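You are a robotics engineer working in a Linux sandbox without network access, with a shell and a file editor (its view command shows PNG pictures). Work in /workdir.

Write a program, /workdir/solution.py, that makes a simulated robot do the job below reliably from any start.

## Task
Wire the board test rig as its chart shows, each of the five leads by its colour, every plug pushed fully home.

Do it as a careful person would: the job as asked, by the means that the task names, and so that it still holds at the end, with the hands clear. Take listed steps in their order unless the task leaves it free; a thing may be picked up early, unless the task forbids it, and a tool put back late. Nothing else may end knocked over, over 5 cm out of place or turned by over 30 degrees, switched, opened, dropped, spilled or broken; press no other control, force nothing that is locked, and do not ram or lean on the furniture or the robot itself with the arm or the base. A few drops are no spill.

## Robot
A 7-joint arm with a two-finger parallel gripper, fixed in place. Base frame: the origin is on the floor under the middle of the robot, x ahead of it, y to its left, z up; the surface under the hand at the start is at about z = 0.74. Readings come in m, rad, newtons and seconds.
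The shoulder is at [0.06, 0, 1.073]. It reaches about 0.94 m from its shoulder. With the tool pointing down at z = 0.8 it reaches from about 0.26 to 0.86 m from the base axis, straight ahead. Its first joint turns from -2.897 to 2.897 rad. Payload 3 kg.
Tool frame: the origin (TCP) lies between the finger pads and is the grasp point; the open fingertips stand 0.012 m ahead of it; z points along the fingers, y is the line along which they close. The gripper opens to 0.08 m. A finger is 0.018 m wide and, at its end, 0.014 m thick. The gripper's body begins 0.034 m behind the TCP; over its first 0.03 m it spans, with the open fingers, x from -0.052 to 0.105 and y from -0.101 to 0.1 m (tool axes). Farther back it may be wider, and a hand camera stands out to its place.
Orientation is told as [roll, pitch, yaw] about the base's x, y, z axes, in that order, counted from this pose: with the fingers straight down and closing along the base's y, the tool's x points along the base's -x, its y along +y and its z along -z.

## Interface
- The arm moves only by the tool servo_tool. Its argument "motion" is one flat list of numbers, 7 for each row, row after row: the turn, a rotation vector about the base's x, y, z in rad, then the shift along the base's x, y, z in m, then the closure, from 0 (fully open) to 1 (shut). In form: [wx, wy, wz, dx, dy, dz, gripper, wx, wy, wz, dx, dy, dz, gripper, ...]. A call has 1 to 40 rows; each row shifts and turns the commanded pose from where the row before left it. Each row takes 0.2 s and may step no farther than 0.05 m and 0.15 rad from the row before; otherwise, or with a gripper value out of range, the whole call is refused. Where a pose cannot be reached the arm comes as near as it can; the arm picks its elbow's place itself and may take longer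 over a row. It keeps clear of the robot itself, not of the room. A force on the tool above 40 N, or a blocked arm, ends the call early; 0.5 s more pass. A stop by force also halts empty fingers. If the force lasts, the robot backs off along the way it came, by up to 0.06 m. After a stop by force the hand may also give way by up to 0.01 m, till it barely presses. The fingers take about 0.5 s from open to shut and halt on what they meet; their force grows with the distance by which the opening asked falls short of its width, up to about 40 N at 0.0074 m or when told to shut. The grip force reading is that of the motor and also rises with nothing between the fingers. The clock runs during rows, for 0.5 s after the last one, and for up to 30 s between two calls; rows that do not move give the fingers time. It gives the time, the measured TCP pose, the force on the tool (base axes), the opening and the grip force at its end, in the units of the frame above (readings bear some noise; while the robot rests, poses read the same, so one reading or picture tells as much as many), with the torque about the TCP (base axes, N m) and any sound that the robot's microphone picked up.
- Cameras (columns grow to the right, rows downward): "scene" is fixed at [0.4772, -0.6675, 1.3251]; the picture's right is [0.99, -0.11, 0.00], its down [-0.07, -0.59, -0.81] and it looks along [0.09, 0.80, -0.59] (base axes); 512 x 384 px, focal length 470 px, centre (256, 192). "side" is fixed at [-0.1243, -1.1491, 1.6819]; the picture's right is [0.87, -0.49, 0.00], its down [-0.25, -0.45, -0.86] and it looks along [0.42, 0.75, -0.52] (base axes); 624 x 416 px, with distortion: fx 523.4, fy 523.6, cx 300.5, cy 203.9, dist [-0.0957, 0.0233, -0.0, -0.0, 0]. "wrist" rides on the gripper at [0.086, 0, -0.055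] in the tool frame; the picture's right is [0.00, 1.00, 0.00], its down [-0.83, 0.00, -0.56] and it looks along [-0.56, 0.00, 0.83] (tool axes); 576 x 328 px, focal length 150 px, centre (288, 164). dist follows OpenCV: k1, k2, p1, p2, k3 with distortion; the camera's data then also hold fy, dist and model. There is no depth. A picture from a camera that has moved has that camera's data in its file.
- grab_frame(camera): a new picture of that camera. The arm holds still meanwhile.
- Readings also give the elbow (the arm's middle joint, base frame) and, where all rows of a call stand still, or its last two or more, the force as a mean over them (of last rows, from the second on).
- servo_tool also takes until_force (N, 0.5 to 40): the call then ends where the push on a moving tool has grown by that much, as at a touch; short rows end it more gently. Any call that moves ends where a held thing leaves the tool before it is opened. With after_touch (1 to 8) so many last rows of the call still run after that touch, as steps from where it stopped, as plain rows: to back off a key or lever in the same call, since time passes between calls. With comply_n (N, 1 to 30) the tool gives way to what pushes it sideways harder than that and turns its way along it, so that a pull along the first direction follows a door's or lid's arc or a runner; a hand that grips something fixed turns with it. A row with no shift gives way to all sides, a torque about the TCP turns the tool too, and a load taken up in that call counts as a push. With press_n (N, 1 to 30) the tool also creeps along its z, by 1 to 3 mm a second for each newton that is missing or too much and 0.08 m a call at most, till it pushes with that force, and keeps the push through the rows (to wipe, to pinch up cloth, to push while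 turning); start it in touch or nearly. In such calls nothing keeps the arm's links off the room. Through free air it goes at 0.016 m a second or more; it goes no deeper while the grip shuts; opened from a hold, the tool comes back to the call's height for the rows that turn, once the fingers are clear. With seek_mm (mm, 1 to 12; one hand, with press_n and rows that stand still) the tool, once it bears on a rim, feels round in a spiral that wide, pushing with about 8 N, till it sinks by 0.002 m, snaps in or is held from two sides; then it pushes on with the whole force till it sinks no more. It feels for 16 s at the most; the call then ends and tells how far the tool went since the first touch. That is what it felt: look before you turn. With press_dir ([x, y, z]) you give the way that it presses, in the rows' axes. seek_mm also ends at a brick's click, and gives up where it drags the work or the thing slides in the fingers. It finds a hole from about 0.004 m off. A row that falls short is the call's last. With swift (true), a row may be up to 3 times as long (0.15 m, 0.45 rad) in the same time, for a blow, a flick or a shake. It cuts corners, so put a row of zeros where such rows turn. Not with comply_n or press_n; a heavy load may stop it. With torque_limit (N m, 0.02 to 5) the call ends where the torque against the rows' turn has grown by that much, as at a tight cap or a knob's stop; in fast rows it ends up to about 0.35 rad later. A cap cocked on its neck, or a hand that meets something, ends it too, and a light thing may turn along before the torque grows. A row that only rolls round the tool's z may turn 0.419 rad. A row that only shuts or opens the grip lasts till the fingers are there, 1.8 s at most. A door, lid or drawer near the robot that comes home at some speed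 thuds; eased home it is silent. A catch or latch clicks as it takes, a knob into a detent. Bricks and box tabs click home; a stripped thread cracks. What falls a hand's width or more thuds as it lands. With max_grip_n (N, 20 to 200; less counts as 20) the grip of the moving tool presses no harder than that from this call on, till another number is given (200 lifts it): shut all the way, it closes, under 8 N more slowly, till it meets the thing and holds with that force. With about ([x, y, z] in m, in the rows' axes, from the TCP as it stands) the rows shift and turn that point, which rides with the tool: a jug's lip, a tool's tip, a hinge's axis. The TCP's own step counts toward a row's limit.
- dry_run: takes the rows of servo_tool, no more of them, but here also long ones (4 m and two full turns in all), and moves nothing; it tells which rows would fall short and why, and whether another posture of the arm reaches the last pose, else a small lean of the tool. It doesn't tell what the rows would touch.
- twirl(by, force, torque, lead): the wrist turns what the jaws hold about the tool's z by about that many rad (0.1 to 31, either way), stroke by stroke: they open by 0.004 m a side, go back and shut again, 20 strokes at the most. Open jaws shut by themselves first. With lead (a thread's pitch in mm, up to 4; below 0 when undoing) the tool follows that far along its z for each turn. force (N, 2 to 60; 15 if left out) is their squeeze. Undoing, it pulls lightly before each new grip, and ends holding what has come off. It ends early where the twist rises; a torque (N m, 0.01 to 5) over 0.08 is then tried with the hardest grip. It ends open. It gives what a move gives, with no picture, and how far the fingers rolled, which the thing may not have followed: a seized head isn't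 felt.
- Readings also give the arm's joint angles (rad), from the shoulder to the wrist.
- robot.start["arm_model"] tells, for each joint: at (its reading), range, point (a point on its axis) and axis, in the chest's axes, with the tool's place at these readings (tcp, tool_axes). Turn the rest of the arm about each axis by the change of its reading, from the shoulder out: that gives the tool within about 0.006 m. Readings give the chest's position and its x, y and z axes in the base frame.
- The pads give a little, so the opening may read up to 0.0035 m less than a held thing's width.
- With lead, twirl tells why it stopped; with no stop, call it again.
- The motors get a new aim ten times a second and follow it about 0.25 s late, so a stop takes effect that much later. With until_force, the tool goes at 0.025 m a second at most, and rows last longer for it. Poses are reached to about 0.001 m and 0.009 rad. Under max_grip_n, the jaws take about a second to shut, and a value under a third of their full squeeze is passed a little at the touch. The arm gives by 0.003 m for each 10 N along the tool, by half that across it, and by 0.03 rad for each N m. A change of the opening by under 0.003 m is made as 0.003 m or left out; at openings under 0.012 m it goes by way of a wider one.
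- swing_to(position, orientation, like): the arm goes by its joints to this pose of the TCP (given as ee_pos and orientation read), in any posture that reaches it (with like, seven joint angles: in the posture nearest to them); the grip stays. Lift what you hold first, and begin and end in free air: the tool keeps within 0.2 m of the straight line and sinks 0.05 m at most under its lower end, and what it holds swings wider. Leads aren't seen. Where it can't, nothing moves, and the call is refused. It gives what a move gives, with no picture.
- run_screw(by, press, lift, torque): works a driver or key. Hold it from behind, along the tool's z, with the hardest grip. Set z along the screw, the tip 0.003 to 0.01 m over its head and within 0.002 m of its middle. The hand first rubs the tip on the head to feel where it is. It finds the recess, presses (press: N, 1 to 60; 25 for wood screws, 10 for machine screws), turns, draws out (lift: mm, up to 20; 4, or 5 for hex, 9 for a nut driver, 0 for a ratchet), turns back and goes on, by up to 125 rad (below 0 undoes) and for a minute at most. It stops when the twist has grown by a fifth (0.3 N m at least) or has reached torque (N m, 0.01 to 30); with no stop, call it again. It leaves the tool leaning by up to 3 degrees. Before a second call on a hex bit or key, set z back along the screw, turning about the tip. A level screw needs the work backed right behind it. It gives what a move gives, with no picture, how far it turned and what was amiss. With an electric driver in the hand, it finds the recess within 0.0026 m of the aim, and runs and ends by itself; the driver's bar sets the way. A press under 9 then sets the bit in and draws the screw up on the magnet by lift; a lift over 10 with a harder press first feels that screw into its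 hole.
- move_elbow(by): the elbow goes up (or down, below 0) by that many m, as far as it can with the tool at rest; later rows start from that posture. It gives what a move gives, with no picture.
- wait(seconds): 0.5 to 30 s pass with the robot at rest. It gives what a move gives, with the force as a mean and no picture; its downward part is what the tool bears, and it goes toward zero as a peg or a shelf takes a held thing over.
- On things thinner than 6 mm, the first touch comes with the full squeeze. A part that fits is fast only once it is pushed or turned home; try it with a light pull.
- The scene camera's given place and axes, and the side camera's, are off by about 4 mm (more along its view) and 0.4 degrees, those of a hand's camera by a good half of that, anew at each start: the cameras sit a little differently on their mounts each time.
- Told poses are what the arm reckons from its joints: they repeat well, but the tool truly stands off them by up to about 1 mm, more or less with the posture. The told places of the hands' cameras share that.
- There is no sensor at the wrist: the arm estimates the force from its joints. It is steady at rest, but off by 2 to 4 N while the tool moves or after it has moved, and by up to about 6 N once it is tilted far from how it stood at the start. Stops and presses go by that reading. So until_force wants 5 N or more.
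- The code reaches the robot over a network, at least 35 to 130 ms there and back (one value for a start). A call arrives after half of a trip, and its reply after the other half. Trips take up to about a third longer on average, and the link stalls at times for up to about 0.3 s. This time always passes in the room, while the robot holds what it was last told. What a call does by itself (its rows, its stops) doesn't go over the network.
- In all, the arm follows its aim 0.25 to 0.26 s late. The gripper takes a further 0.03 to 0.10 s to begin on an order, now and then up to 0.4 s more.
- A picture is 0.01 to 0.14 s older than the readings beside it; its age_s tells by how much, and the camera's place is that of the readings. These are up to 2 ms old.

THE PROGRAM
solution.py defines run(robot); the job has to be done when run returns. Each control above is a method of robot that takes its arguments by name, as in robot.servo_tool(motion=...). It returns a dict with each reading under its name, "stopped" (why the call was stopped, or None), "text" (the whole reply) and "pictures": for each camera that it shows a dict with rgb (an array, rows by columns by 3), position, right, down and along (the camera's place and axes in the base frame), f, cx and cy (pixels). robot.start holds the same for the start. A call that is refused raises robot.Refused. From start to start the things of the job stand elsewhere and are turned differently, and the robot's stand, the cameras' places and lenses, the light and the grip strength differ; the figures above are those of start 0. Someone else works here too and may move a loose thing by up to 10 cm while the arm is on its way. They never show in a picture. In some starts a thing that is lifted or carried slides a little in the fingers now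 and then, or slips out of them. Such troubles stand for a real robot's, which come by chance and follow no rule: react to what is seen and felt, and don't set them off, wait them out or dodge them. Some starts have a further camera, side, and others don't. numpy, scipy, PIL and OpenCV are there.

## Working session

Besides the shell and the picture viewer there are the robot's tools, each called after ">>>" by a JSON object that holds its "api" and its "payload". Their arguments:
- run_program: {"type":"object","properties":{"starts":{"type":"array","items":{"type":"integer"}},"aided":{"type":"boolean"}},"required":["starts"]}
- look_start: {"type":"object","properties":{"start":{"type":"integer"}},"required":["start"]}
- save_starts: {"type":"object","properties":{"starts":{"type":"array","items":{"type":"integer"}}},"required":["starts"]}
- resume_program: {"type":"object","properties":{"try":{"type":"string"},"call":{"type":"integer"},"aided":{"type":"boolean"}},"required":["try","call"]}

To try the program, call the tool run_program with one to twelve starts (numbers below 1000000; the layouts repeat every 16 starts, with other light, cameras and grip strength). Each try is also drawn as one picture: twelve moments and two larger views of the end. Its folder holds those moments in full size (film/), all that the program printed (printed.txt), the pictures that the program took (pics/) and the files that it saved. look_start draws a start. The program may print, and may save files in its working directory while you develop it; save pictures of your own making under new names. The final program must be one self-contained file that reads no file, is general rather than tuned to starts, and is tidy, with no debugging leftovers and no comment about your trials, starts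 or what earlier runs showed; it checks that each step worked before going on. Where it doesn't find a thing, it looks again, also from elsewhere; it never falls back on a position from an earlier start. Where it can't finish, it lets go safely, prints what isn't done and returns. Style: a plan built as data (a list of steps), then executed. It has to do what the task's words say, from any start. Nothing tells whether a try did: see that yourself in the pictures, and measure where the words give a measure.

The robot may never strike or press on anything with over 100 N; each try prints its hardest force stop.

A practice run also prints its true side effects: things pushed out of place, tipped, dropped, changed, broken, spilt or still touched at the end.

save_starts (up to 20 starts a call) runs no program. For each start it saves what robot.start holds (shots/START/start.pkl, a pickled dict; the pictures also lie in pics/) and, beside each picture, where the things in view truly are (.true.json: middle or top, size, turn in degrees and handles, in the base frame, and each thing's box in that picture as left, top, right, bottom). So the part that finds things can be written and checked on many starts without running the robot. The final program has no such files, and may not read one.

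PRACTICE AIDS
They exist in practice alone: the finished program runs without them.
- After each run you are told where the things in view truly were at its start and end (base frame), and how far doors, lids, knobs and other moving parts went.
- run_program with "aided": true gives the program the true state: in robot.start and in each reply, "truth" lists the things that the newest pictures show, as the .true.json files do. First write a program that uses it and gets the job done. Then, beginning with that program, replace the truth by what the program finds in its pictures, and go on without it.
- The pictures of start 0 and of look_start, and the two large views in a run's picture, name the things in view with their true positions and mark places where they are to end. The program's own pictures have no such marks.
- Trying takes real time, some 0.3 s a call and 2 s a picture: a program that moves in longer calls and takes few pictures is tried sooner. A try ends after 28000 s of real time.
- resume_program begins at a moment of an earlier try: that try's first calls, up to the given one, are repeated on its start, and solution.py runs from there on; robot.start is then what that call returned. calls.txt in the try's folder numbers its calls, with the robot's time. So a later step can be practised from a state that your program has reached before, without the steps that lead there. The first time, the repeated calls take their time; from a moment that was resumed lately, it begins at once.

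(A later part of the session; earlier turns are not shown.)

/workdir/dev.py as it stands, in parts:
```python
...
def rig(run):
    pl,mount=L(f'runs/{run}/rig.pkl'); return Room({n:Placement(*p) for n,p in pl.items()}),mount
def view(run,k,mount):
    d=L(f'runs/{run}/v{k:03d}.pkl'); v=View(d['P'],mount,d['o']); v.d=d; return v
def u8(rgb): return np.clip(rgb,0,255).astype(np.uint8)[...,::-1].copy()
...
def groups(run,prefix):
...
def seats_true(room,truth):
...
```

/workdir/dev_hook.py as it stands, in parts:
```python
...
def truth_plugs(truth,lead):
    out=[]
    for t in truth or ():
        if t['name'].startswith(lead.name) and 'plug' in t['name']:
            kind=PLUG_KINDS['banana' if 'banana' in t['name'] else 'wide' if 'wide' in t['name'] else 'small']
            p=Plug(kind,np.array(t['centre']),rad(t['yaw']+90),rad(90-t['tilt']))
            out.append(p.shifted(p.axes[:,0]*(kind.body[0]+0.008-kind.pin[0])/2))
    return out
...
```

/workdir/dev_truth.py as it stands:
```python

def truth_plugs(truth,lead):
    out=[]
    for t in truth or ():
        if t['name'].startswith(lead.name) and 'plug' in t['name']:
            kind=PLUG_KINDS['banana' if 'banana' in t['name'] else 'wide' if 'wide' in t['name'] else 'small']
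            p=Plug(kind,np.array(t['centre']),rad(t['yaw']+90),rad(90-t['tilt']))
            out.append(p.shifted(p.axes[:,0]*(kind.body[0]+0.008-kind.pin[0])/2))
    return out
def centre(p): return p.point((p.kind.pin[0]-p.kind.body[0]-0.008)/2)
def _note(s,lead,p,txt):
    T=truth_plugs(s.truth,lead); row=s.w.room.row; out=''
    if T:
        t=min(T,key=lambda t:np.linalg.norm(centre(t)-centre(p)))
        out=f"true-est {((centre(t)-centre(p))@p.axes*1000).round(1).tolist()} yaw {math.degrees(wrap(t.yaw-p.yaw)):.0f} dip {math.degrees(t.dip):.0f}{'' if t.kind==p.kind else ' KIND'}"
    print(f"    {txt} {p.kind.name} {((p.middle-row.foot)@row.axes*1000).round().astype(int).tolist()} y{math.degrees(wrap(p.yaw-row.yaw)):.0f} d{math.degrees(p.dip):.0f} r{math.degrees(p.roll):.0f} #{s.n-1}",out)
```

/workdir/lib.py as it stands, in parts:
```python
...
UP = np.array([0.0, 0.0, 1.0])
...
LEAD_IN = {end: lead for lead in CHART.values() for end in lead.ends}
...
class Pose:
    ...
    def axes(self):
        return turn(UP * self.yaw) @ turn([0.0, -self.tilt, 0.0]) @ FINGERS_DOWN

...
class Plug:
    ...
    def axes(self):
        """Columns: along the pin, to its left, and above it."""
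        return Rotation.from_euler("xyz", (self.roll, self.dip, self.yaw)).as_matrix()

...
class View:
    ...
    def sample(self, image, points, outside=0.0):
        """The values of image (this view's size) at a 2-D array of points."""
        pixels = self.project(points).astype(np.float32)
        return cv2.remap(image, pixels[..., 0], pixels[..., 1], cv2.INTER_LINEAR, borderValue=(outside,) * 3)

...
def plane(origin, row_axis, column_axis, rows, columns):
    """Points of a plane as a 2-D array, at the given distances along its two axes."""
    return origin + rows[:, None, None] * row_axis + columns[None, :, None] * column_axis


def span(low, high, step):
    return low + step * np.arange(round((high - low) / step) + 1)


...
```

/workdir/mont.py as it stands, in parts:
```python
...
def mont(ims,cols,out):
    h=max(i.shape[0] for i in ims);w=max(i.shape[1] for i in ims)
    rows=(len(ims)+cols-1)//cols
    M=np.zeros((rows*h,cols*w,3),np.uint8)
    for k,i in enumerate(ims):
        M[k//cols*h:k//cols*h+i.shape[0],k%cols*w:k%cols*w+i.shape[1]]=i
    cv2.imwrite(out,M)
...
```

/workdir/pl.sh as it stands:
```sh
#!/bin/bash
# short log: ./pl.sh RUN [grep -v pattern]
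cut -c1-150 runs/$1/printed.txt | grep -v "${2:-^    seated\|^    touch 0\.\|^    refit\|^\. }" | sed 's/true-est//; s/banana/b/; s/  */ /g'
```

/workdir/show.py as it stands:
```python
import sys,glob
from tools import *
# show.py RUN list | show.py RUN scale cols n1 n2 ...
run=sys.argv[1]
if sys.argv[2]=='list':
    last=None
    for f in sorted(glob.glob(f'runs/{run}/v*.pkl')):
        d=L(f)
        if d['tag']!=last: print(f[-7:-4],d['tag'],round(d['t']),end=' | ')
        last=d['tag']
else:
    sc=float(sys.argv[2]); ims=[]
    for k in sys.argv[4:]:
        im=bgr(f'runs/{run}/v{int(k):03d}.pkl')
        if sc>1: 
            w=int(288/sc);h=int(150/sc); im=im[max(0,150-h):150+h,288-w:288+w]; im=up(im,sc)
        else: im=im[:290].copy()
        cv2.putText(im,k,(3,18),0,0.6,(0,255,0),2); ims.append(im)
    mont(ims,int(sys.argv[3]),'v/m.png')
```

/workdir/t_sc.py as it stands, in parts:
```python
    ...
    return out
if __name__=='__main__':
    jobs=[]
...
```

>>> {"api": "run_program", "payload": {"starts": [1,3,6,7,8,9], "aided": true}}

```text
start 1: the program ran to its end; ended at 1323 s after 1079 calls; force stops 0; side effects: none; picture: runs/019_start1/film.png
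truly, at the start (base frame, m): red test lead middle [0.329, 0.381, 0.743]; red banana plug middle [0.338, 0.281, 0.746], turned -162.0 degrees; red banana plug middle [0.378, 0.294, 0.746], turned -162.0 degrees; yellow test lead middle [0.503, 0.206, 0.743]; yellow banana plug middle [0.461, 0.302, 0.746], turned 12.0 degrees; yellow banana plug middle [0.502, 0.311, 0.746], turned 12.0 degrees; black test lead middle [0.377, 0.493, 0.742]; black banana plug middle [0.503, 0.408, 0.746], turned -116.0 degrees; black banana plug middle [0.521, 0.446, 0.746], turned -116.0 degrees; white usb lead middle [0.676, 0.055, 0.742]; white wide usb plug middle [0.631, 0.141, 0.744], turned 15.0 degrees; white small usb plug middle [0.672, 0.152, 0.744], turned 15.0 degrees; blue usb lead middle [0.747, 0.151, 0.742]; blue wide usb plug middle [0.675, 0.222, 0.744], turned 34.0 degrees; blue small usb plug middle [0.71, 0.245, 0.744], turned 33.0 degrees
truly, at the end (base frame, m): red test lead middle [0.449, 0.513, 0.777]; red banana plug middle [0.505, 0.532, 0.787], turned 136.0 degrees; red banana plug middle [0.447, 0.591, 0.766], turned -45.0 degrees; yellow test lead middle [0.599, 0.508, 0.839]; yellow banana plug middle [0.525, 0.512, 0.787], turned -91.0 degrees; yellow banana plug middle [0.61, 0.438, 0.779], turned 135.0 degrees; black test lead middle [0.488, 0.493, 0.782]; black banana plug middle [0.393, 0.645, 0.766], turned -45.0 degrees; black banana plug middle [0.637, 0.411, 0.779], turned 135.0 degrees; white usb lead middle [0.743, 0.163, 0.747]; white wide usb plug middle [0.819, 0.203, 0.754], turned -45.0 degrees; white small usb plug middle [0.763, 0.258, 0.753], turned -45.0 degrees; blue usb lead middle [0.634, 0.256, 0.747]; blue wide usb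 plug middle [0.732, 0.289, 0.753], turned -45.0 degrees; blue small usb plug middle [0.654, 0.354, 0.753], turned -45.0 degrees
                                                                                                                                                                                                                                                                                                                                                                                                                                                                                                                                                                                                                                                                                                                                                                                                                                                                                                                                                                                                                                                                                                                                                                                                                                                                                                                                                                                                                                                                                                                                                                                                                                                                                                                                                                                                                                                                                                                                                                                                                                                                                                                                                                                                                                                                                                                                                               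                                                                                                                                                                                                                                   .

start 3: the program ran to its end; ended at 1546 s after 1286 calls; force stops 0; side effects: none; picture: runs/019_start3/film.png
truly, at the start (base frame, m): red test lead middle [0.453, 0.173, 0.743]; red banana plug middle [0.419, 0.078, 0.746], turned 173.0 degrees; red banana plug middle [0.461, 0.073, 0.746], turned 173.0 degrees; yellow test lead middle [0.474, -0.093, 0.743]; yellow banana plug middle [0.402, -0.016, 0.746], turned 31.0 degrees; yellow banana plug middle [0.438, 0.006, 0.746], turned 31.0 degrees; black test lead middle [0.576, 0.05, 0.742]; black banana plug middle [0.582, -0.102, 0.746], turned -170.0 degrees; black banana plug middle [0.624, -0.095, 0.746], turned -170.0 degrees; white usb lead middle [0.498, -0.309, 0.742]; white wide usb plug middle [0.485, -0.213, 0.744], turned -5.0 degrees; white small usb plug middle [0.527, -0.217, 0.744], turned -5.0 degrees; blue usb lead middle [0.599, -0.329, 0.742]; blue wide usb plug middle [0.589, -0.228, 0.744], turned -6.0 degrees; blue small usb plug middle [0.63, -0.233, 0.744], turned -6.0 degrees
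truly, at the end (base frame, m): red test lead middle [0.624, 0.146, 0.795]; red banana plug middle [0.683, 0.119, 0.787], turned 92.0 degrees; red banana plug middle [0.684, 0.202, 0.766], turned -90.0 degrees; yellow test lead middle [0.686, 0.021, 0.792]; yellow banana plug middle [0.683, 0.09, 0.787], turned -134.0 degrees; yellow banana plug middle [0.691, -0.022, 0.779], turned 90.0 degrees; black test lead middle [0.66, 0.11, 0.809]; black banana plug middle [0.684, 0.278, 0.766], turned -89.0 degrees; black banana plug middle [0.691, -0.06, 0.779], turned 90.0 degrees; white usb lead middle [0.585, -0.296, 0.747]; white wide usb plug middle [0.673, -0.335, 0.754], turned -90.0 degrees; white small usb plug middle [0.672, -0.257, 0.753], turned -90.0 degrees; blue usb lead middle [0.587, -0.18, 0.747]; blue wide usb plug middle [0.673, -0.213, 0.753], turned -90.0 degrees; blue small usb plug middle [0.662, -0.112, 0.753], turned -90.0 degrees
                                                                                                                                                                                                                                                                                                                                                                                                                                                                                                                                                                                                                                                                                                                                                                                                                                                                                                                                                                                                                                                                                                                                                                                                                                                                                                                                                                                                                                                                                         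                                                                                                                                                                                                                                                                                                                                                                                                                                                                                                                                                                                                                                                                                                                                                                                                                                                                                                                                                                                                                                                                                                         .

start 6: the program ran to its end; ended at 1234 s after 1044 calls; force stops 0; side effects: none; picture: runs/019_start6/film.png
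truly, at the start (base frame, m): red test lead middle [0.288, 0.566, 0.743]; red banana plug middle [0.32, 0.472, 0.746], turned -150.0 degrees; red banana plug middle [0.356, 0.493, 0.746], turned -150.0 degrees; yellow test lead middle [0.448, 0.185, 0.743]; yellow banana plug middle [0.382, 0.266, 0.746], turned 28.0 degrees; yellow banana plug middle [0.419, 0.286, 0.746], turned 27.0 degrees; black test lead middle [0.391, 0.584, 0.742]; black banana plug middle [0.459, 0.449, 0.746], turned -145.0 degrees; black banana plug middle [0.494, 0.473, 0.746], turned -145.0 degrees; white usb lead middle [0.664, 0.171, 0.744]; white wide usb plug middle [0.57, 0.195, 0.744], turned 64.0 degrees; white small usb plug middle [0.59, 0.232, 0.744], turned 63.0 degrees; blue usb lead middle [0.681, 0.235, 0.743]; blue wide usb plug middle [0.619, 0.317, 0.744], turned 27.0 degrees; blue small usb plug middle [0.656, 0.331, 0.744], turned 24.0 degrees
truly, at the end (base frame, m): red test lead middle [0.412, 0.548, 0.778]; red banana plug middle [0.469, 0.567, 0.787], turned 136.0 degrees; red banana plug middle [0.411, 0.627, 0.766], turned -45.0 degrees; yellow test lead middle [0.564, 0.543, 0.841]; yellow banana plug middle [0.49, 0.547, 0.787], turned -90.0 degrees; yellow banana plug middle [0.575, 0.473, 0.779], turned 134.0 degrees; black test lead middle [0.457, 0.528, 0.783]; black banana plug middle [0.358, 0.68, 0.766], turned -45.0 degrees; black banana plug middle [0.602, 0.446, 0.779], turned 135.0 degrees; white usb lead middle [0.708, 0.199, 0.746]; white wide usb plug middle [0.783, 0.238, 0.754], turned -45.0 degrees; white small usb plug middle [0.728, 0.294, 0.753], turned -45.0 degrees; blue usb lead middle [0.653, 0.288, 0.751]; blue wide usb plug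 middle [0.697, 0.325, 0.753], turned -45.0 degrees; blue small usb plug middle [0.618, 0.389, 0.753], turned -45.0 degrees
                                                                                                                                                                                                                                                                                                                                                                                                                                                                                                                                                                                                                                                                                                                                                                                                                                                                                                                                                                                                                                                                                                                                                                                                                                                                                                                                                                                                                                                                                                                                                                                                                                                                                                                                                                                                                                                                                                                                                                                                                                                                                                                                                                                                                                                                                                                                                                    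                                                                                                                                                                                                                              .

start 7: the program ran to its end; ended at 1174 s after 1006 calls; force stops 0; side effects: none; picture: runs/019_start7/film.png
truly, at the start (base frame, m): red test lead middle [0.388, 0.145, 0.743]; red banana plug middle [0.417, 0.049, 0.746], turned -151.0 degrees; red banana plug middle [0.454, 0.069, 0.746], turned -151.0 degrees; yellow test lead middle [0.52, -0.029, 0.743]; yellow banana plug middle [0.519, 0.076, 0.746], turned -11.0 degrees; yellow banana plug middle [0.56, 0.068, 0.746], turned -11.0 degrees; black test lead middle [0.597, 0.131, 0.742]; black banana plug middle [0.576, -0.019, 0.746], turned -180.0 degrees; black banana plug middle [0.618, -0.019, 0.746], turned -180.0 degrees; white usb lead middle [0.492, -0.29, 0.742]; white wide usb plug middle [0.514, -0.196, 0.744], turned -26.0 degrees; white small usb plug middle [0.552, -0.214, 0.744], turned -26.0 degrees; blue usb lead middle [0.597, -0.27, 0.742]; blue wide usb plug middle [0.603, -0.169, 0.744], turned -15.0 degrees; blue small usb plug middle [0.643, -0.18, 0.744], turned -15.0 degrees
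truly, at the end (base frame, m): red test lead middle [0.622, 0.199, 0.791]; red banana plug middle [0.683, 0.169, 0.787], turned 92.0 degrees; red banana plug middle [0.681, 0.252, 0.766], turned -89.0 degrees; yellow test lead middle [0.737, 0.086, 0.831]; yellow banana plug middle [0.683, 0.14, 0.787], turned -136.0 degrees; yellow banana plug middle [0.691, 0.028, 0.779], turned 90.0 degrees; black test lead middle [0.682, 0.208, 0.8]; black banana plug middle [0.691, -0.01, 0.779], turned 90.0 degrees; black banana plug middle [0.684, 0.328, 0.766], turned -89.0 degrees; white usb lead middle [0.588, -0.253, 0.747]; white wide usb plug middle [0.673, -0.285, 0.754], turned -90.0 degrees; white small usb plug middle [0.672, -0.207, 0.753], turned -90.0 degrees; blue usb lead middle [0.58, -0.118, 0.747]; blue wide usb plug middle [0.673, -0.163, 0.753], turned -90.0 degrees; blue small usb plug middle [0.662, -0.062, 0.753], turned -90.0 degrees
                                                                                                                                                                                                                                                                                                                                                                                                                                                                                                                                                                                                                                                                                                                                                                                                                                                                                                                                                                                                                                                                                                                                                                                                                                                                                                                                                                                                                                                                                          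                                                                                                                                                                                                                                                                                                                                                                                                                                                                                                                                                                                                                                                                                                                                                                                                                                                                                                                                                                                                                                                                                                        .

start 8: the program ran to its end; ended at 1631 s after 1399 calls; force stops 0; side effects: none; picture: runs/019_start8/film.png
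truly, at the start (base frame, m): red test lead middle [0.577, 0.176, 0.743]; red banana plug middle [0.529, 0.088, 0.746], turned 163.0 degrees; red banana plug middle [0.569, 0.076, 0.746], turned 163.0 degrees; yellow test lead middle [0.475, -0.109, 0.743]; yellow banana plug middle [0.439, -0.01, 0.746], turned 8.0 degrees; yellow banana plug middle [0.481, -0.004, 0.746], turned 8.0 degrees; black test lead middle [0.623, 0.066, 0.742]; black banana plug middle [0.592, -0.083, 0.746], turned 176.0 degrees; black banana plug middle [0.634, -0.086, 0.746], turned 176.0 degrees; white usb lead middle [0.532, -0.429, 0.742]; white wide usb plug middle [0.523, -0.332, 0.744], turned -7.0 degrees; white small usb plug middle [0.565, -0.338, 0.744], turned -7.0 degrees; blue usb lead middle [0.606, -0.408, 0.742]; blue wide usb plug middle [0.614, -0.307, 0.744], turned -17.0 degrees; blue small usb plug middle [0.655, -0.319, 0.744], turned -17.0 degrees
truly, at the end (base frame, m): red test lead middle [0.624, 0.099, 0.788]; red banana plug middle [0.683, 0.069, 0.787], turned 90.0 degrees; red banana plug middle [0.684, 0.152, 0.766], turned -90.0 degrees; yellow test lead middle [0.733, -0.014, 0.838]; yellow banana plug middle [0.683, 0.04, 0.787], turned -135.0 degrees; yellow banana plug middle [0.691, -0.072, 0.779], turned 90.0 degrees; black test lead middle [0.648, 0.058, 0.801]; black banana plug middle [0.684, 0.228, 0.766], turned -90.0 degrees; black banana plug middle [0.691, -0.11, 0.779], turned 89.0 degrees; white usb lead middle [0.592, -0.361, 0.748]; white wide usb plug middle [0.673, -0.385, 0.754], turned -90.0 degrees; white small usb plug middle [0.672, -0.307, 0.753], turned -90.0 degrees; blue usb lead middle [0.57, -0.217, 0.749]; blue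 wide usb plug middle [0.673, -0.263, 0.753], turned 90.0 degrees; blue small usb plug middle [0.662, -0.162, 0.753], turned 90.0 degrees
                                                                                                                                                                                                                                                                                                                                                                                                                                                                                                                                                                                                                                                                                                                                                                                                                                                                                                                                                                                                                                                                                                                                                                                                                                                                                                                                                                                                                                                                                                                                                                                                                                                                                                                                                                                                                                                                                                                                                                                                                                                                                                                                                                                                                                                                                                                                                      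                                                                                                                                                                                                                                            .

start 9: the program ran to its end; ended at 1444 s after 1206 calls; force stops 2, the hardest at 40 N; side effects: none; picture: runs/019_start9/film.png
truly, at the start (base frame, m): red test lead middle [0.56, 0.336, 0.744]; red banana plug middle [0.523, 0.244, 0.746], turned 162.0 degrees; red banana plug middle [0.491, 0.281, 0.746], turned 117.0 degrees; yellow test lead middle [0.482, -0.093, 0.743]; yellow banana plug middle [0.482, 0.012, 0.746], turned -11.0 degrees; yellow banana plug middle [0.523, 0.003, 0.746], turned -11.0 degrees; black test lead middle [0.605, 0.244, 0.743]; black banana plug middle [0.581, 0.096, 0.746], turned 174.0 degrees; black banana plug middle [0.623, 0.092, 0.746], turned 179.0 degrees; white usb lead middle [0.51, -0.247, 0.742]; white wide usb plug middle [0.509, -0.15, 0.744], turned -12.0 degrees; white small usb plug middle [0.55, -0.159, 0.744], turned -12.0 degrees; blue usb lead middle [0.655, -0.328, 0.742]; blue wide usb plug middle [0.608, -0.239, 0.744], turned 19.0 degrees; blue small usb plug middle [0.648, -0.226, 0.744], turned 19.0 degrees
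truly, at the end (base frame, m): red test lead middle [0.569, 0.197, 0.771]; red banana plug middle [0.417, 0.154, 0.748], turned 31.0 degrees; red banana plug middle [0.683, 0.169, 0.788], turned -84.0 degrees; yellow test lead middle [0.733, 0.086, 0.84]; yellow banana plug middle [0.683, 0.14, 0.787], turned -135.0 degrees; yellow banana plug middle [0.691, 0.028, 0.779], turned 91.0 degrees; black test lead middle [0.575, 0.187, 0.751]; black banana plug middle [0.684, 0.328, 0.766], turned -90.0 degrees; black banana plug middle [0.493, 0.112, 0.748], turned -140.0 degrees; white usb lead middle [0.587, -0.254, 0.746]; white wide usb plug middle [0.673, -0.285, 0.754], turned -90.0 degrees; white small usb plug middle [0.672, -0.207, 0.753], turned -90.0 degrees; blue usb lead middle [0.571, -0.189, 0.747]; blue wide usb plug middle [0.672, -0.163, 0.753], turned -90.0 degrees; blue small usb plug middle [0.666, -0.225, 0.746], turned -98.0 degrees
                                                                                                                                                                                                                                                                                                                                                                                                                                                                                                                                                                                                                                                                                                                                                                                                                                                                                                                                                                                                                                                                                                                                                                                                                                                                                                                                                                                                                                                                                      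                                                                                                                                                                                                                                                                                                                                                                                                                                                                                                                                                                                                                                                                                                                                                                                                                                                                                                                                                                                                                                                                                                            .
```

```bash
cd /workdir; ls runs/019_start7 | grep -v '^v' ; ./pl.sh 019_start7 '^    seated\|^    touch 0\.\|^\. \|try \|hover\|find' | sed -n '1,200p' | grep -A12 'connect red 0'; ./pl.sh 019_start7 | grep -A25 ^inspect
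```

```text
calls.txt
film
film.png
pics
printed.txt
rig.pkl
solution.py
connect red 0 607.8
 grip 0.0114 30.5
 in hand 0.0114 + sw -0 b [-29, 113, 26] y-0 d-0 r0 #90 [0.5, 1.0, 0.7] yaw -1 dip 0
 push 16.9:0 14.0:1 12.3:3 10.2:7 7.2:6 6.0:11 4.9:16 2.4:16 1.5:18 0.6:18 -0.7:19 -0.7:22 | side [ 0.2 -1.3] [-6. 1.]
 push 0.1:0 0.1:5 -1.3:10 -2.8:14 -3.4:21 -3.4:23 | side [0.4 0.2] [-6. 4.]
 push 0.0:0 0.0:5 -0.4:14 -0.8:23 | side [0.3 0.3] [-6. 7.]
connect red 1 698.3
 grip 0.0114 30.2
 in hand 0.0114 A sw 0 b [17, 29, 80] y-180 d90 r0 #99 [0.4, -1.2, 1.7] yaw 1 dip 90
 push 16.7:0 13.6:1 11.3:3 9.7:7 6.7:5 5.9:10 4.9:13 0.4:12 0.4:18 0.3:20 0.3:23 | side [ 0.2 -0.5] [ 1. -2.]
 push 0.4:0 0.3:5 0.2:11 0.1:17 -0.0:21 | side [-0.1 -0. ] [2. 6.]
connect yellow 1 786.4
 grip 0.0114 30.4
inspect 1107.7
 look white n2 0.90 out 0.5
 look white n2 0.86 out 0.0
 look blue n2 0.91 out 0.5
 look blue n2 0.93 out 0.0
 look black n2 0.62 out -2.0
 look yellow n2 0.90 out 0.0
 look yellow n2 0.92 out 1.0
 look red n2 0.84 out 0.0
 look red n2 0.90 out 2.5
 look black n2 0.41 out 2.5
stand_clear 1164.5
All ten plugs are home.
END 1173.6 
```

```bash
cd /workdir && ./pl.sh 019_start9 '^    seated\|^    touch 0\.\|^\. \|try \|hover' | cut -c1-130
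```

```text
survey 0.0
RIG [0.6663 0.1397 0.7403] -0.0
connect black 0 86.6
 find 0.89 b [-85, -41, 5] y-96 d0 r0 #25 [0.0, -0.2, 0.4] yaw -0 dip 0
 find 0.88 b [-43, -44, 5] y-91 d0 r0 #25 [0.6, -0.5, 0.4] yaw 0 dip 0
 shift grasp b 0.0 1 0 [14. 0. 7.65]
 grip 0.0112 32.3
 aside [-180. 30. 6.] 0
 find 0.88 b [-182, 29, 5] y-99 d0 r0 #33 [1.4, -0.6, 0.4] yaw 0 dip 0
 find 0.88 b [-43, -43, 5] y-92 d0 r0 #36 [1.3, -0.4, 0.4] yaw 1 dip 0
 grip 0.0112 31.7
 in hand 0.0112 - sw 0 b [-28, 188, 27] y-0 d-0 r0 #38 [0.1, -0.1, 1.0] yaw -1 dip 0
 push 17.0:0 14.0:1 11.8:4 9.9:7 6.9:7 5.6:10 1.7:8 0.6:14 0.6:22 | side [ 0.2 -0.4] [-4. 2.]
 push 0.6:0 0.6:6 0.6:16 0.6:23 | side [0.5 0.1] [-7. 4.]
set_aside black (-150, 290, 0) 242.7
 find 0.88 b [-43, -42, 5] y-91 d0 r0 #45 [0.8, -0.4, 0.4] yaw 1 dip 0
 shift grasp b 0.0 5 0 [5. 0. 7.65]
 grip 0.0112 32.4
 aside [-180. 270. 6.] 0
connect blue 0 1 315.5
 find 0.95 small [-18, -367, 3] y109 d0 r0 #53 [1.5, -0.1, 0.3] yaw 0 dip 0
 find 0.96 wide [-58, -381, 4] y109 d0 r0 #53 [1.3, -0.3, -0.2] yaw 0 dip 0
 grip 0.012 32.0
 in hand 0.0123 USB sw -0 small [-24, -201, 13] y-0 d-0 r0 #55 [1.1, 0.2, 1.0] yaw 0 dip 0
 push 10.2:0 7.9:1 6.3:8 5.0:12 0.8:8 0.6:18 0.5:25 | side [ 0. -0.2] [1. 4.]
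 push 0.5:0 0.4:10 0.3:17 0.2:24 | side [0. 0.2] [3. 6.]
 find 0.96 wide [-103, -181, 4] y91 d0 r0 #62 [0.2, 0.3, -0.2] yaw -0 dip 0
 grip 0.0151 32.1
 in hand 0.0151 OUT sw -0 wide [-19, -303, 14] y0 d0 r0 #64 [-0.2, 0.3, 1.1] yaw 1 dip -1
 push 13.3:0 10.8:-0 8.6:4 6.6:9 5.0:12 0.6:9 0.3:15 0.1:25 | side [ 0. -1.1] [4. 2.]
 push 0.1:0 -0.0:9 -0.2:20 -0.2:23 | side [-0.3 0.1] [4. 6.]
connect white 0 1 468.3
 find 0.87 small [-115, -298, 3] y79 d0 r0 #71 [0.5, -0.1, 0.3] yaw -1 dip 0
 find 0.91 wide [-157, -291, 4] y78 d0 r0 #71 [0.3, 0.3, -0.2] yaw -0 dip 0
 shift grasp cable 0.03 62 180 [-8. 0. 7.1]
 grip 0.0025 32.2
 aside [-240. -360. 2.] 0
 find 0.84 small [-118, -294, 3] y63 d0 r0 #78 [-0.5, 1.0, 0.3] yaw 0 dip 0
 find 0.91 wide [-245, -293, 4] y104 d0 r0 #81 [-0.3, 0.0, -0.2] yaw -0 dip 0
 grip 0.0151 31.6
 in hand 0.0151 5V sw -0 wide [-20, -425, 14] y0 d0 r0 #83 [0.3, -0.0, 1.5] yaw 1 dip 0
 push 12.9:0 10.2:-0 8.1:5 6.8:11 4.8:15 0.2:9 0.1:17 -0.0:24 | side [-0.1 -0.9] [6. 4.]
 push 0.0:0 0.0:10 -0.1:19 -0.2:23 | side [0.2 0.2] [6. 6.]
 find 0.81 small [-119, -297, 3] y90 d0 r0 #90 [1.1, 0.4, 0.3] yaw 0 dip 0
 shift grasp small 0.0 50 160 [-0.6269 0. 12.8967]
 touch 3.8
 grip 0.0118 31.7
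 aside [-150. -360. 4.] 0
 find 0.88 small [-150, -358, 3] y116 d0 r0 #98 [0.3, -0.1, 1.3] yaw -2 dip 4
 shift grasp small 0.0 5 180 [-5. 0. 9.55]
 grip 0.012 32.3
 aside [-120. -300. 4.] 0
 find 0.89 small [-121, -302, 7] y105 d0 r-15 #106 [1.4, 0.0, -0.1] yaw 1 dip -3
 grip 0.0123 32.1
 in hand 0.0123 IN sw -0 small [-15, -347, 13] y0 d-0 r0 #108 [0.1, 0.1, 1.1] yaw 1 dip 1
 push 10.6:0 7.9:0 6.2:4 5.1:12 3.1:15 -0.0:13 -0.1:23 | side [ 0.2 -0.4] [6. 6.]
 push -0.0:0 -0.0:10 -0.2:19 -0.3:23 | side [0. 0.1] [6. 6.]
connect red 0 820.1
 find 0.96 b [-200, 193, 5] y-131 d0 r0 #115 [0.4, -0.1, 0.4] yaw -179 dip 0
 find 0.96 b [-156, 150, 5] y-119 d0 r0 #115 [1.1, -0.3, 0.4] yaw -179 dip 0
 touch -0.0
 grip 0.0112 32.6
 in hand 0.0112 + sw 0 b [-29, 113, 26] y-0 d-0 r0 #117 [0.5, 0.0, 0.5] yaw -180 dip 0
 push 17.1:0 13.8:1 11.8:3 9.8:7 6.7:7 5.8:12 1.5:10 0.8:17 0.8:21 | side [ 0.4 -0.1] [-5. 2.]
 push 0.9:0 0.9:6 0.8:15 0.8:23 | side [0.1 0.1] [-3. 3.]
connect red 1 895.0
 find 0.96 b [-237, 165, 5] y-150 d0 r0 #124 [0.7, 0.3, 0.4] yaw -180 dip 0
 touch -0.1
 grip 0.0112 32.0
 in hand 0.0112 A sw 0 b [17, 27, 80] y-180 d90 r0 #126 [0.9, -1.0, 0.8] yaw 180 dip 90
 push 17.2:0 14.0:0 11.4:-1 9.5:2 6.7:2 5.1:6 4.3:11 2.3:9 -0.5:12 -0.5:19 -0.6:23 | side [-0.1 -0.1] [-2. -0.]
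 push -0.0:0 -0.0:6 -0.1:13 -0.1:19 -0.2:22 | side [0.1 0.3] [-1. 1.]
connect yellow 1 986.0
 find 0.95 b [-185, -132, 5] y79 d0 r0 #133 [1.6, -0.0, 0.4] yaw 0 dip 0
 find 0.96 b [-144, -140, 5] y79 d0 r0 #133 [0.6, 0.1, 0.4] yaw 0 dip 0
 grip 0.0112 32.2
 in hand 0.0112 BAT+ sw -0 b [24, -113, 71] y180 d90 r0 #135 [0.3, -0.8, 0.6] yaw -1 dip 90
 push 17.0:0 14.4:-0 12.2:2 10.4:5 6.9:4 5.5:8 4.5:13 -0.0:10 -0.0:18 -0.0:19 -0.1:24 | side [ 0.2 -0.6] [-3. 1.]
 push 0.1:0 -0.0:6 -0.1:14 -0.2:18 -0.2:23 | side [0.3 0.3] [-3. 1.]
connect yellow 0 1067.4
 find 0.96 b [-89, -156, 10] y162 d14 r8 #142 [0.3, -0.5, 0.9] yaw 26 dip 11
 grip 0.0112 32.1
 in hand 0.0112 COM sw 45 b [18, 0, 79] y-135 d90 r0 #144 [0.4, -0.5, -0.2] yaw 89 dip 84
 push 17.5:0 14.2:1 12.6:3 10.5:5 7.0:5 6.4:10 6.4:18 6.2:20 6.0:22 | side [ 0.3 -0.9] [-6. 0.]
 push 6.0:0 5.4:6 4.4:10 3.3:15 -0.8:14 -0.9:21 -1.0:29 | side [0.4 0.6] [-5. 4.]
 push -0.0:0 -0.1:8 -0.2:12 -0.2:19 -0.3:24 | side [0.3 0.5] [-5. 3.]
connect black 0 1 1151.3
 find 0.70 b [-17, 26, 22] y-17 d49 r-14 #151 [-1.0, 0.0, -0.6] yaw 9 dip 51
 shift grasp cable 0.11 95 0 [8. 0. 7.1]
 grip 0.0025 32.3
 aside [-210. 90. 2.] 60
 [stop] 1201.8 stopped in row 7: the force on the tool changed by as much a [0.6, -0.1, -0.1] [0.5593, 0.2429, 0.7908]
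Trouble in step ('connect', 'black', 0, 1): stopped in row 7: the force on the tool changed by as much as was asked; the commanded
 aside [-210. 150. 2.] 30
connect black 0 1 1225.4
 find 0.84 b [-174, 58, 11] y-61 d18 r-15 #158 [-0.1, -0.2, -0.1] yaw 5 dip 18
 grip 0.0112 32.2
Trouble in step ('connect', 'black', 0, 1): the arm fell short of its goal
 aside [-180. -30. 6.] -30
inspect 1324.2
 look white n2 0.89 out 0.5
 look white n2 0.83 out 1.0
 look blue n2 0.93 out 1.0
 look blue n2 -56.50 out 12.0
 look blue n3 -47.27 out 12.0
Trouble in step ('inspect',): the plug is not in its socket
inspect 1374.3
 look white n2 0.89 out 1.0
 look white n2 0.83 out 0.5
 look blue n2 0.93 out 1.0
 look yellow n2 0.91 out -0.5
 look yellow n2 0.91 out 0.0
 look red n2 0.63 out 0.0
 look red n2 -22.32 out 12.0
 look black n2 0.82 out -0.5
 look red n3 -22.78 out 12.0
Trouble in step ('inspect',): the plug is not in its socket
 [stop] 1443.3 stopped in row 2: the force on the tool passed its limit at [-1.4, -0.8, -3.1] [0.6701, 0.2516, 0.8032]
stand_clear 1443.3
 [stop] 1444.2 stopped in row 2: the force on the tool passed its limit at [-1.2, -0.3, -2.1] [0.669, 0.2514, 0.8044]
Not done: black lead in supply -; black lead in board BAT-; red lead in supply +; blue lead in board USB
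END 1444.2 
```

```bash
cd /workdir && cat > t_seat.py <<'E'
from dev import *
import sys
# t_seat.py RUN : how far each plug stands out of its seat (mm), whenever that changes
run=sys.argv[1]; room,mount=rig(run); last={}
for f in sorted(glob.glob(f'runs/{run}/v*.pkl')):
    d=L(f); 
    if not d['truth']: continue
    S=seats_true(room,d['truth']); txt=''
    for end,lead in LEAD_IN.items():
        T=truth_plugs(d['truth'],lead)
        x=S[end][2]*1000 if end in S else (99 if len(T)==2 else None)
        if x is None: continue
        if abs(x-last.get(end,99))>0.7: txt+=f" {end[1]}:{x:.1f}"; last[end]=x
    if txt: print(f"#{f[-7:-4]} {d['tag']} t{d['t']:.0f}{txt};",end=' ')
print()
E
for s in 1 3 6 7 8 9; do python3 t_seat.py 019_start$s; echo; done
```

```text
#039 find black t273 -:0.3; #055 find blue t417 USB:-0.4; #064 find white t495 OUT:1.1; #073 find white t576 IN:0.1; #090 find red t723 5V:0.5; #099 find red t815 +:0.2; #108 find yellow t908 A:-0.6; #117 find yellow t1004 BAT+:-0.4; #126 find black t1097 COM:-0.6; #143 check hub t1258 BAT-:-0.4; 

#039 find black t264 -:-0.3; #056 find blue t419 USB:0.1; #065 find white t494 OUT:-0.4; #074 find white t576 5V:-0.1; #091 find red t716 IN:-0.4; #100 find red t806 +:-0.4; #133 find yellow t1101 A:-0.7; #142 find yellow t1186 BAT+:-0.4; #159 find black t1330 COM:-0.7; #168 check hub t1483 BAT-:-0.4; 

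#039 find black t266 -:0.6; #056 find blue t416 USB:0.7; #065 find white t494 OUT:0.8; #074 find white t574 IN:-0.3; #083 find red t653 5V:1.6; #092 find red t739 +:0.5; #101 find yellow t827 A:-0.7; #110 find yellow t917 BAT+:-0.5; #119 find black t1062 COM:-0.7; #128 check hub t1171 BAT-:-0.5; 

#039 find black t255 -:0.6; #055 find blue t391 USB:0.2; #064 find white t464 OUT:0.1; #073 find white t536 IN:-0.0; #082 find red t611 5V:-0.1; #091 find red t707 +:3.5; #100 find yellow t791 A:-0.5; #109 find yellow t872 BAT+:-0.5; #118 find black t949 COM:-0.5; #135 check hub t1112 BAT-:-0.5; 

#028 find black t185 -:-0.1; #061 find blue t452 OUT:0.1; #070 find white t525 USB:0.5; #097 find white t734 IN:0.1; #106 find red t813 5V:0.4; #160 find red t1191 +:-0.2; #169 find yellow t1276 A:-0.8; #178 find yellow t1360 BAT+:-0.9; #187 find black t1450 COM:-0.8; #196 check hub t1577 BAT-:-0.9; 

#039 find black t251 -:0.7; #056 find blue t396 USB:0.8; #065 find white t472 OUT:0.4; #084 find white t627 5V:0.2; #092 find white t686 USB:99.0 OUT:1.4; #109 find red t824 IN:0.3; #118 find red t904 +:0.7; #127 find yellow t991 A:-0.8; #136 find yellow t1072 BAT+:-0.5; #145 find black t1156 COM:-0.8; #152 find black t1230 +:99.0 A:0.2; 
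```

```bash
cd /workdir && python3 show.py 019_start9 1 2 71 78 90 91 93 98 && cp v/m.png v/m1.png && python3 show.py 019_start9 1 2 142 148 150 151 155 158
```

```text
(no output)
```

View /workdir/v/m1.png

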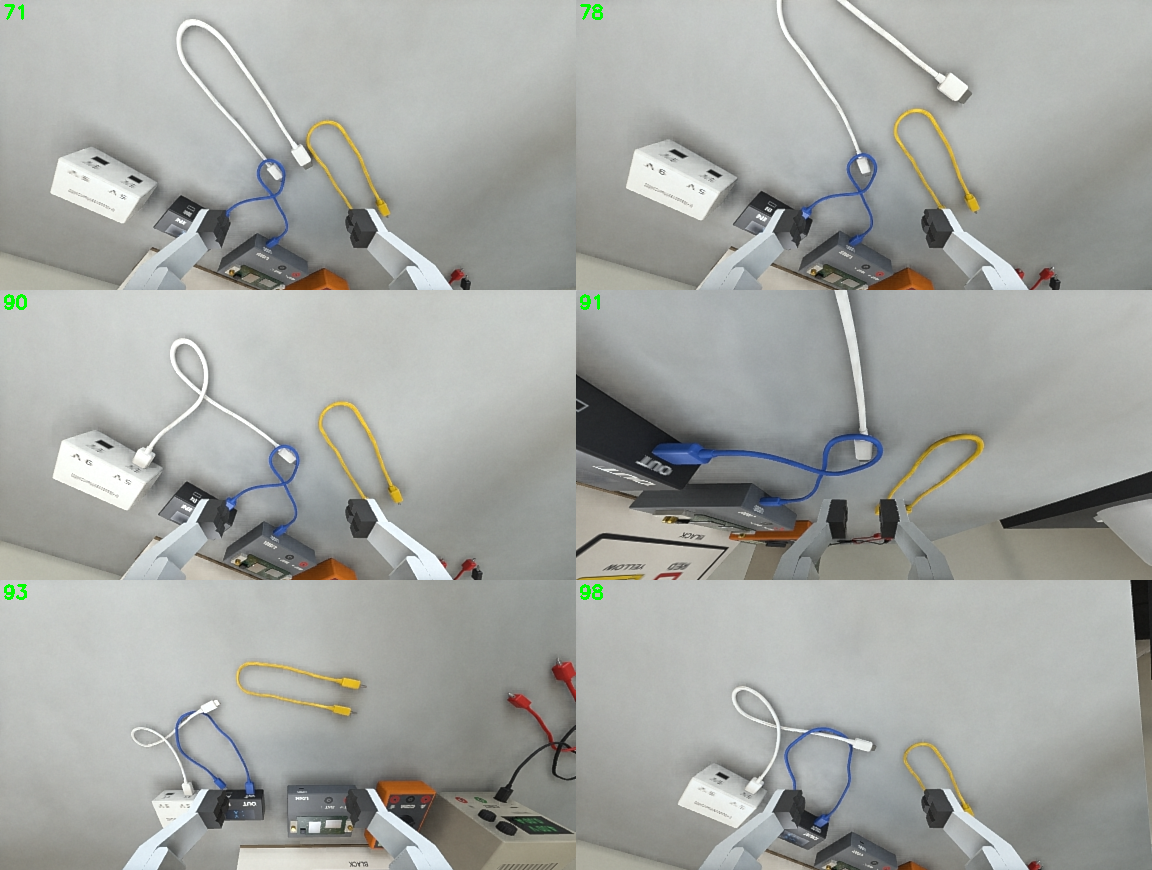

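View /workdir/v/m.png

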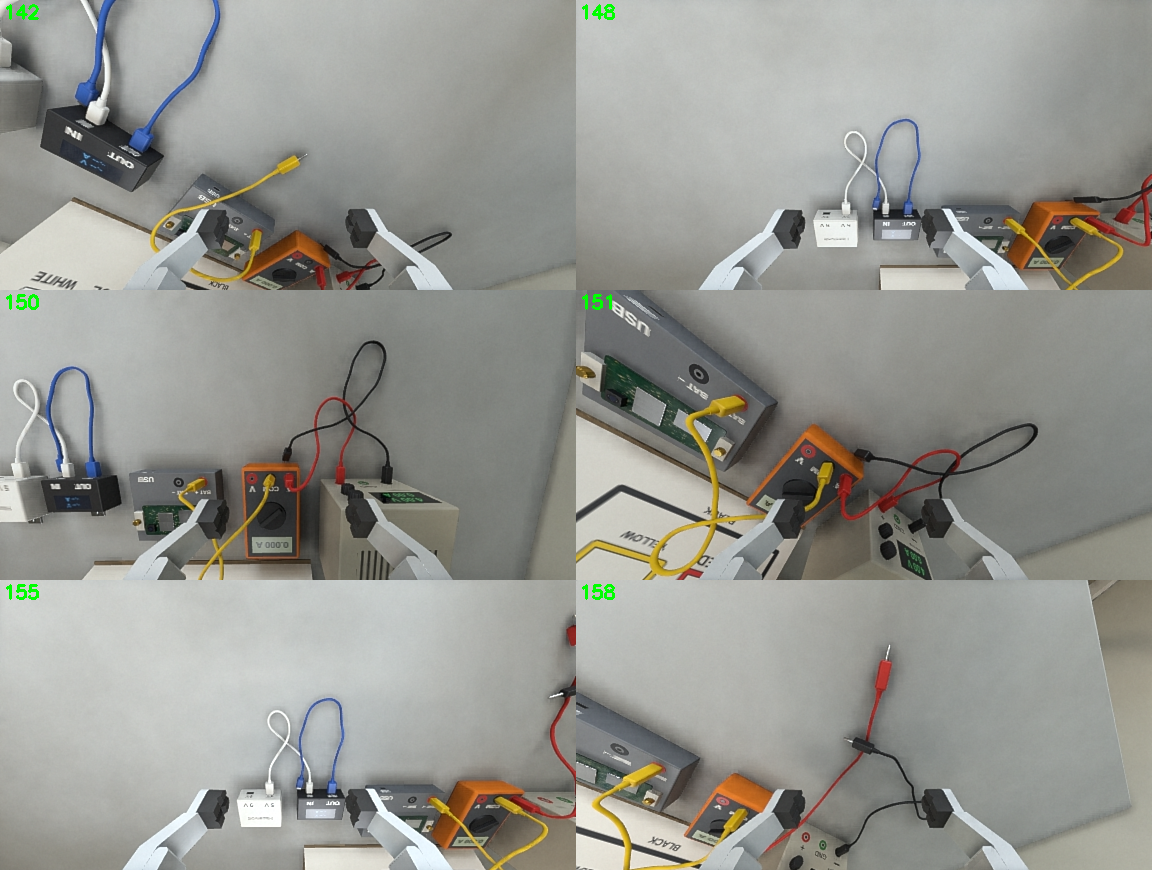

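```bash
cd /workdir && ls shots | head -40; ls shots/10; cat lay.py | head -40; ls v
```

```text
0
1
10
11
12
13
14
15
2
3
4
5
6
7
8
9
pics
start.pkl
from tools import *
import json
ims=[]
for s in range(16):
    st=L(f'shots/{s}/start.pkl'); P=st['pictures']['scene']
    T=json.load(open(f'shots/{s}/pics/000_scene.true.json'))
    T=T['things'] if isinstance(T,dict) and 'things' in T else T
    pl=[t for t in T if 'plug' in t['name']]
    c=np.mean([t['centre'] for t in pl],0); a=np.pi/4 if np.arctan2(c[1],c[0])>0.4 else 0
    u=np.array([np.sin(a),-np.cos(a),0]); v=-np.array([np.cos(a),np.sin(a),0])
    c[2]=0.744
    im=ortho(P,c,u,v,(-0.42,0.42),(-0.22,0.2),0.0018)[...,::-1].copy()
    cv2.putText(im,str(s),(3,18),0,0.6,(0,255,0),2); ims.append(im)
mont(ims,3,'v/m.png')
a.png
b.png
m.png
m1.png
m2.png
scene0.png
scene8.png
wrist0.png
wrist8.png
```

```bash
cd /workdir && python3 lay.py
```

```text
(no output)
```

View /workdir/v/m.png

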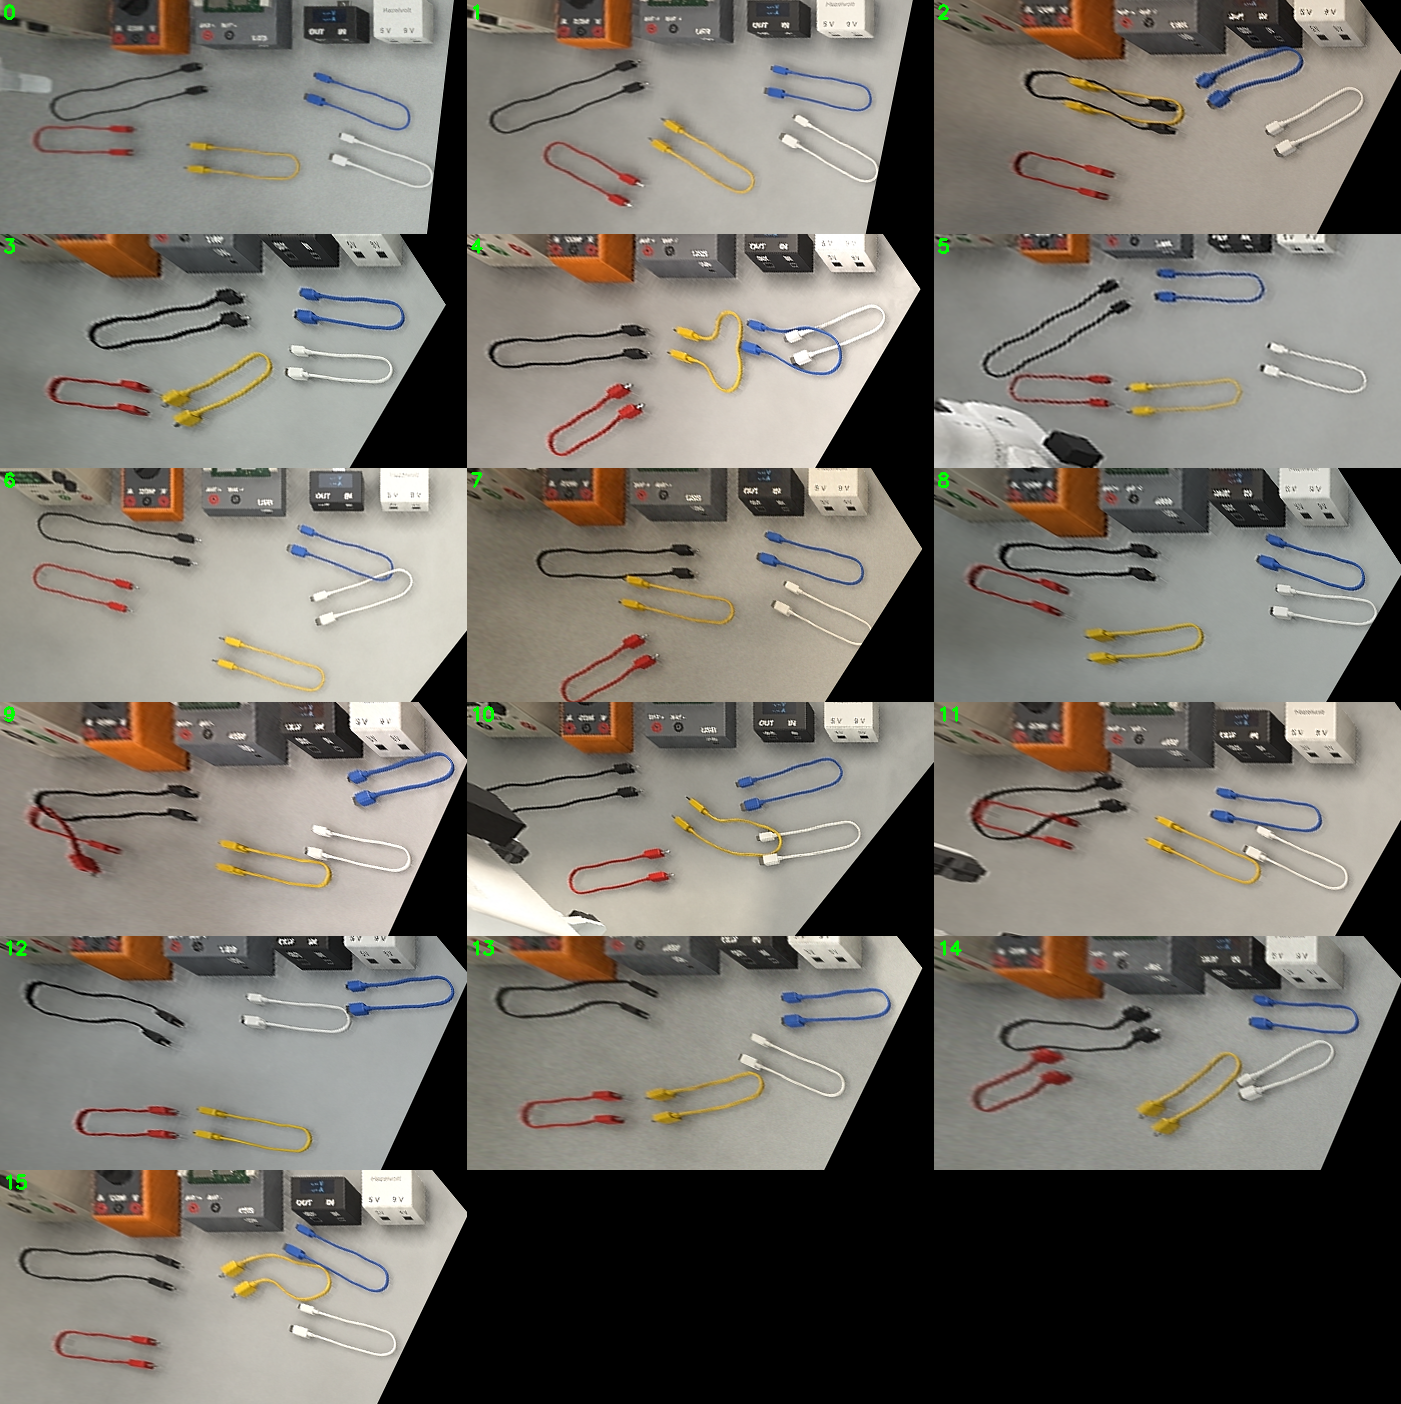

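```bash
cd /workdir && cat > t_top.py <<'E'
from dev import *
import sys
def top(run,ks,cell=0.0016):
    room,mount=rig(run); row=room.row
    pts=plane(row.foot+UP*0.003,row.axes[:,0],row.axes[:,1],span(0.1,-0.36,-cell),span(0.42,-0.58,-cell))
    out=np.zeros(pts.shape,np.float32); best=np.full(pts.shape[:2],9.0)
    for k in ks:
        v=view(run,k,mount); d=np.linalg.norm(pts-v.place,axis=-1); ok=(v.sample(v.room,pts)>0.99)&(d<best)
        out[ok]=v.sample(v.rgb,pts)[ok]; best[ok]=d[ok]
    im=u8(out); cv2.putText(im,f"{run} {ks[0]} {v.d['tag']}",(3,16),0,0.5,(0,255,0),1); return im
if __name__=='__main__':
    # t_top.py cols RUN:first | RUN:colour:index ...
    ims=[]
    for a in sys.argv[2:]:
        p=a.split(':'); run=p[0]
        k=int(p[1]) if p[1].isdigit() else [g for n,g in groups(run,'find') if n==p[1]][int(p[2])][0]
        ims.append(top(run,range(k,k+4)))
    mont(ims,int(sys.argv[1]),'v/m.png')
E
python3 t_top.py 2 $(for s in 1 3 6 7 8 9; do echo 019_start$s:red:0 019_start$s:black:-1; done)
```

```text
(no output)
```

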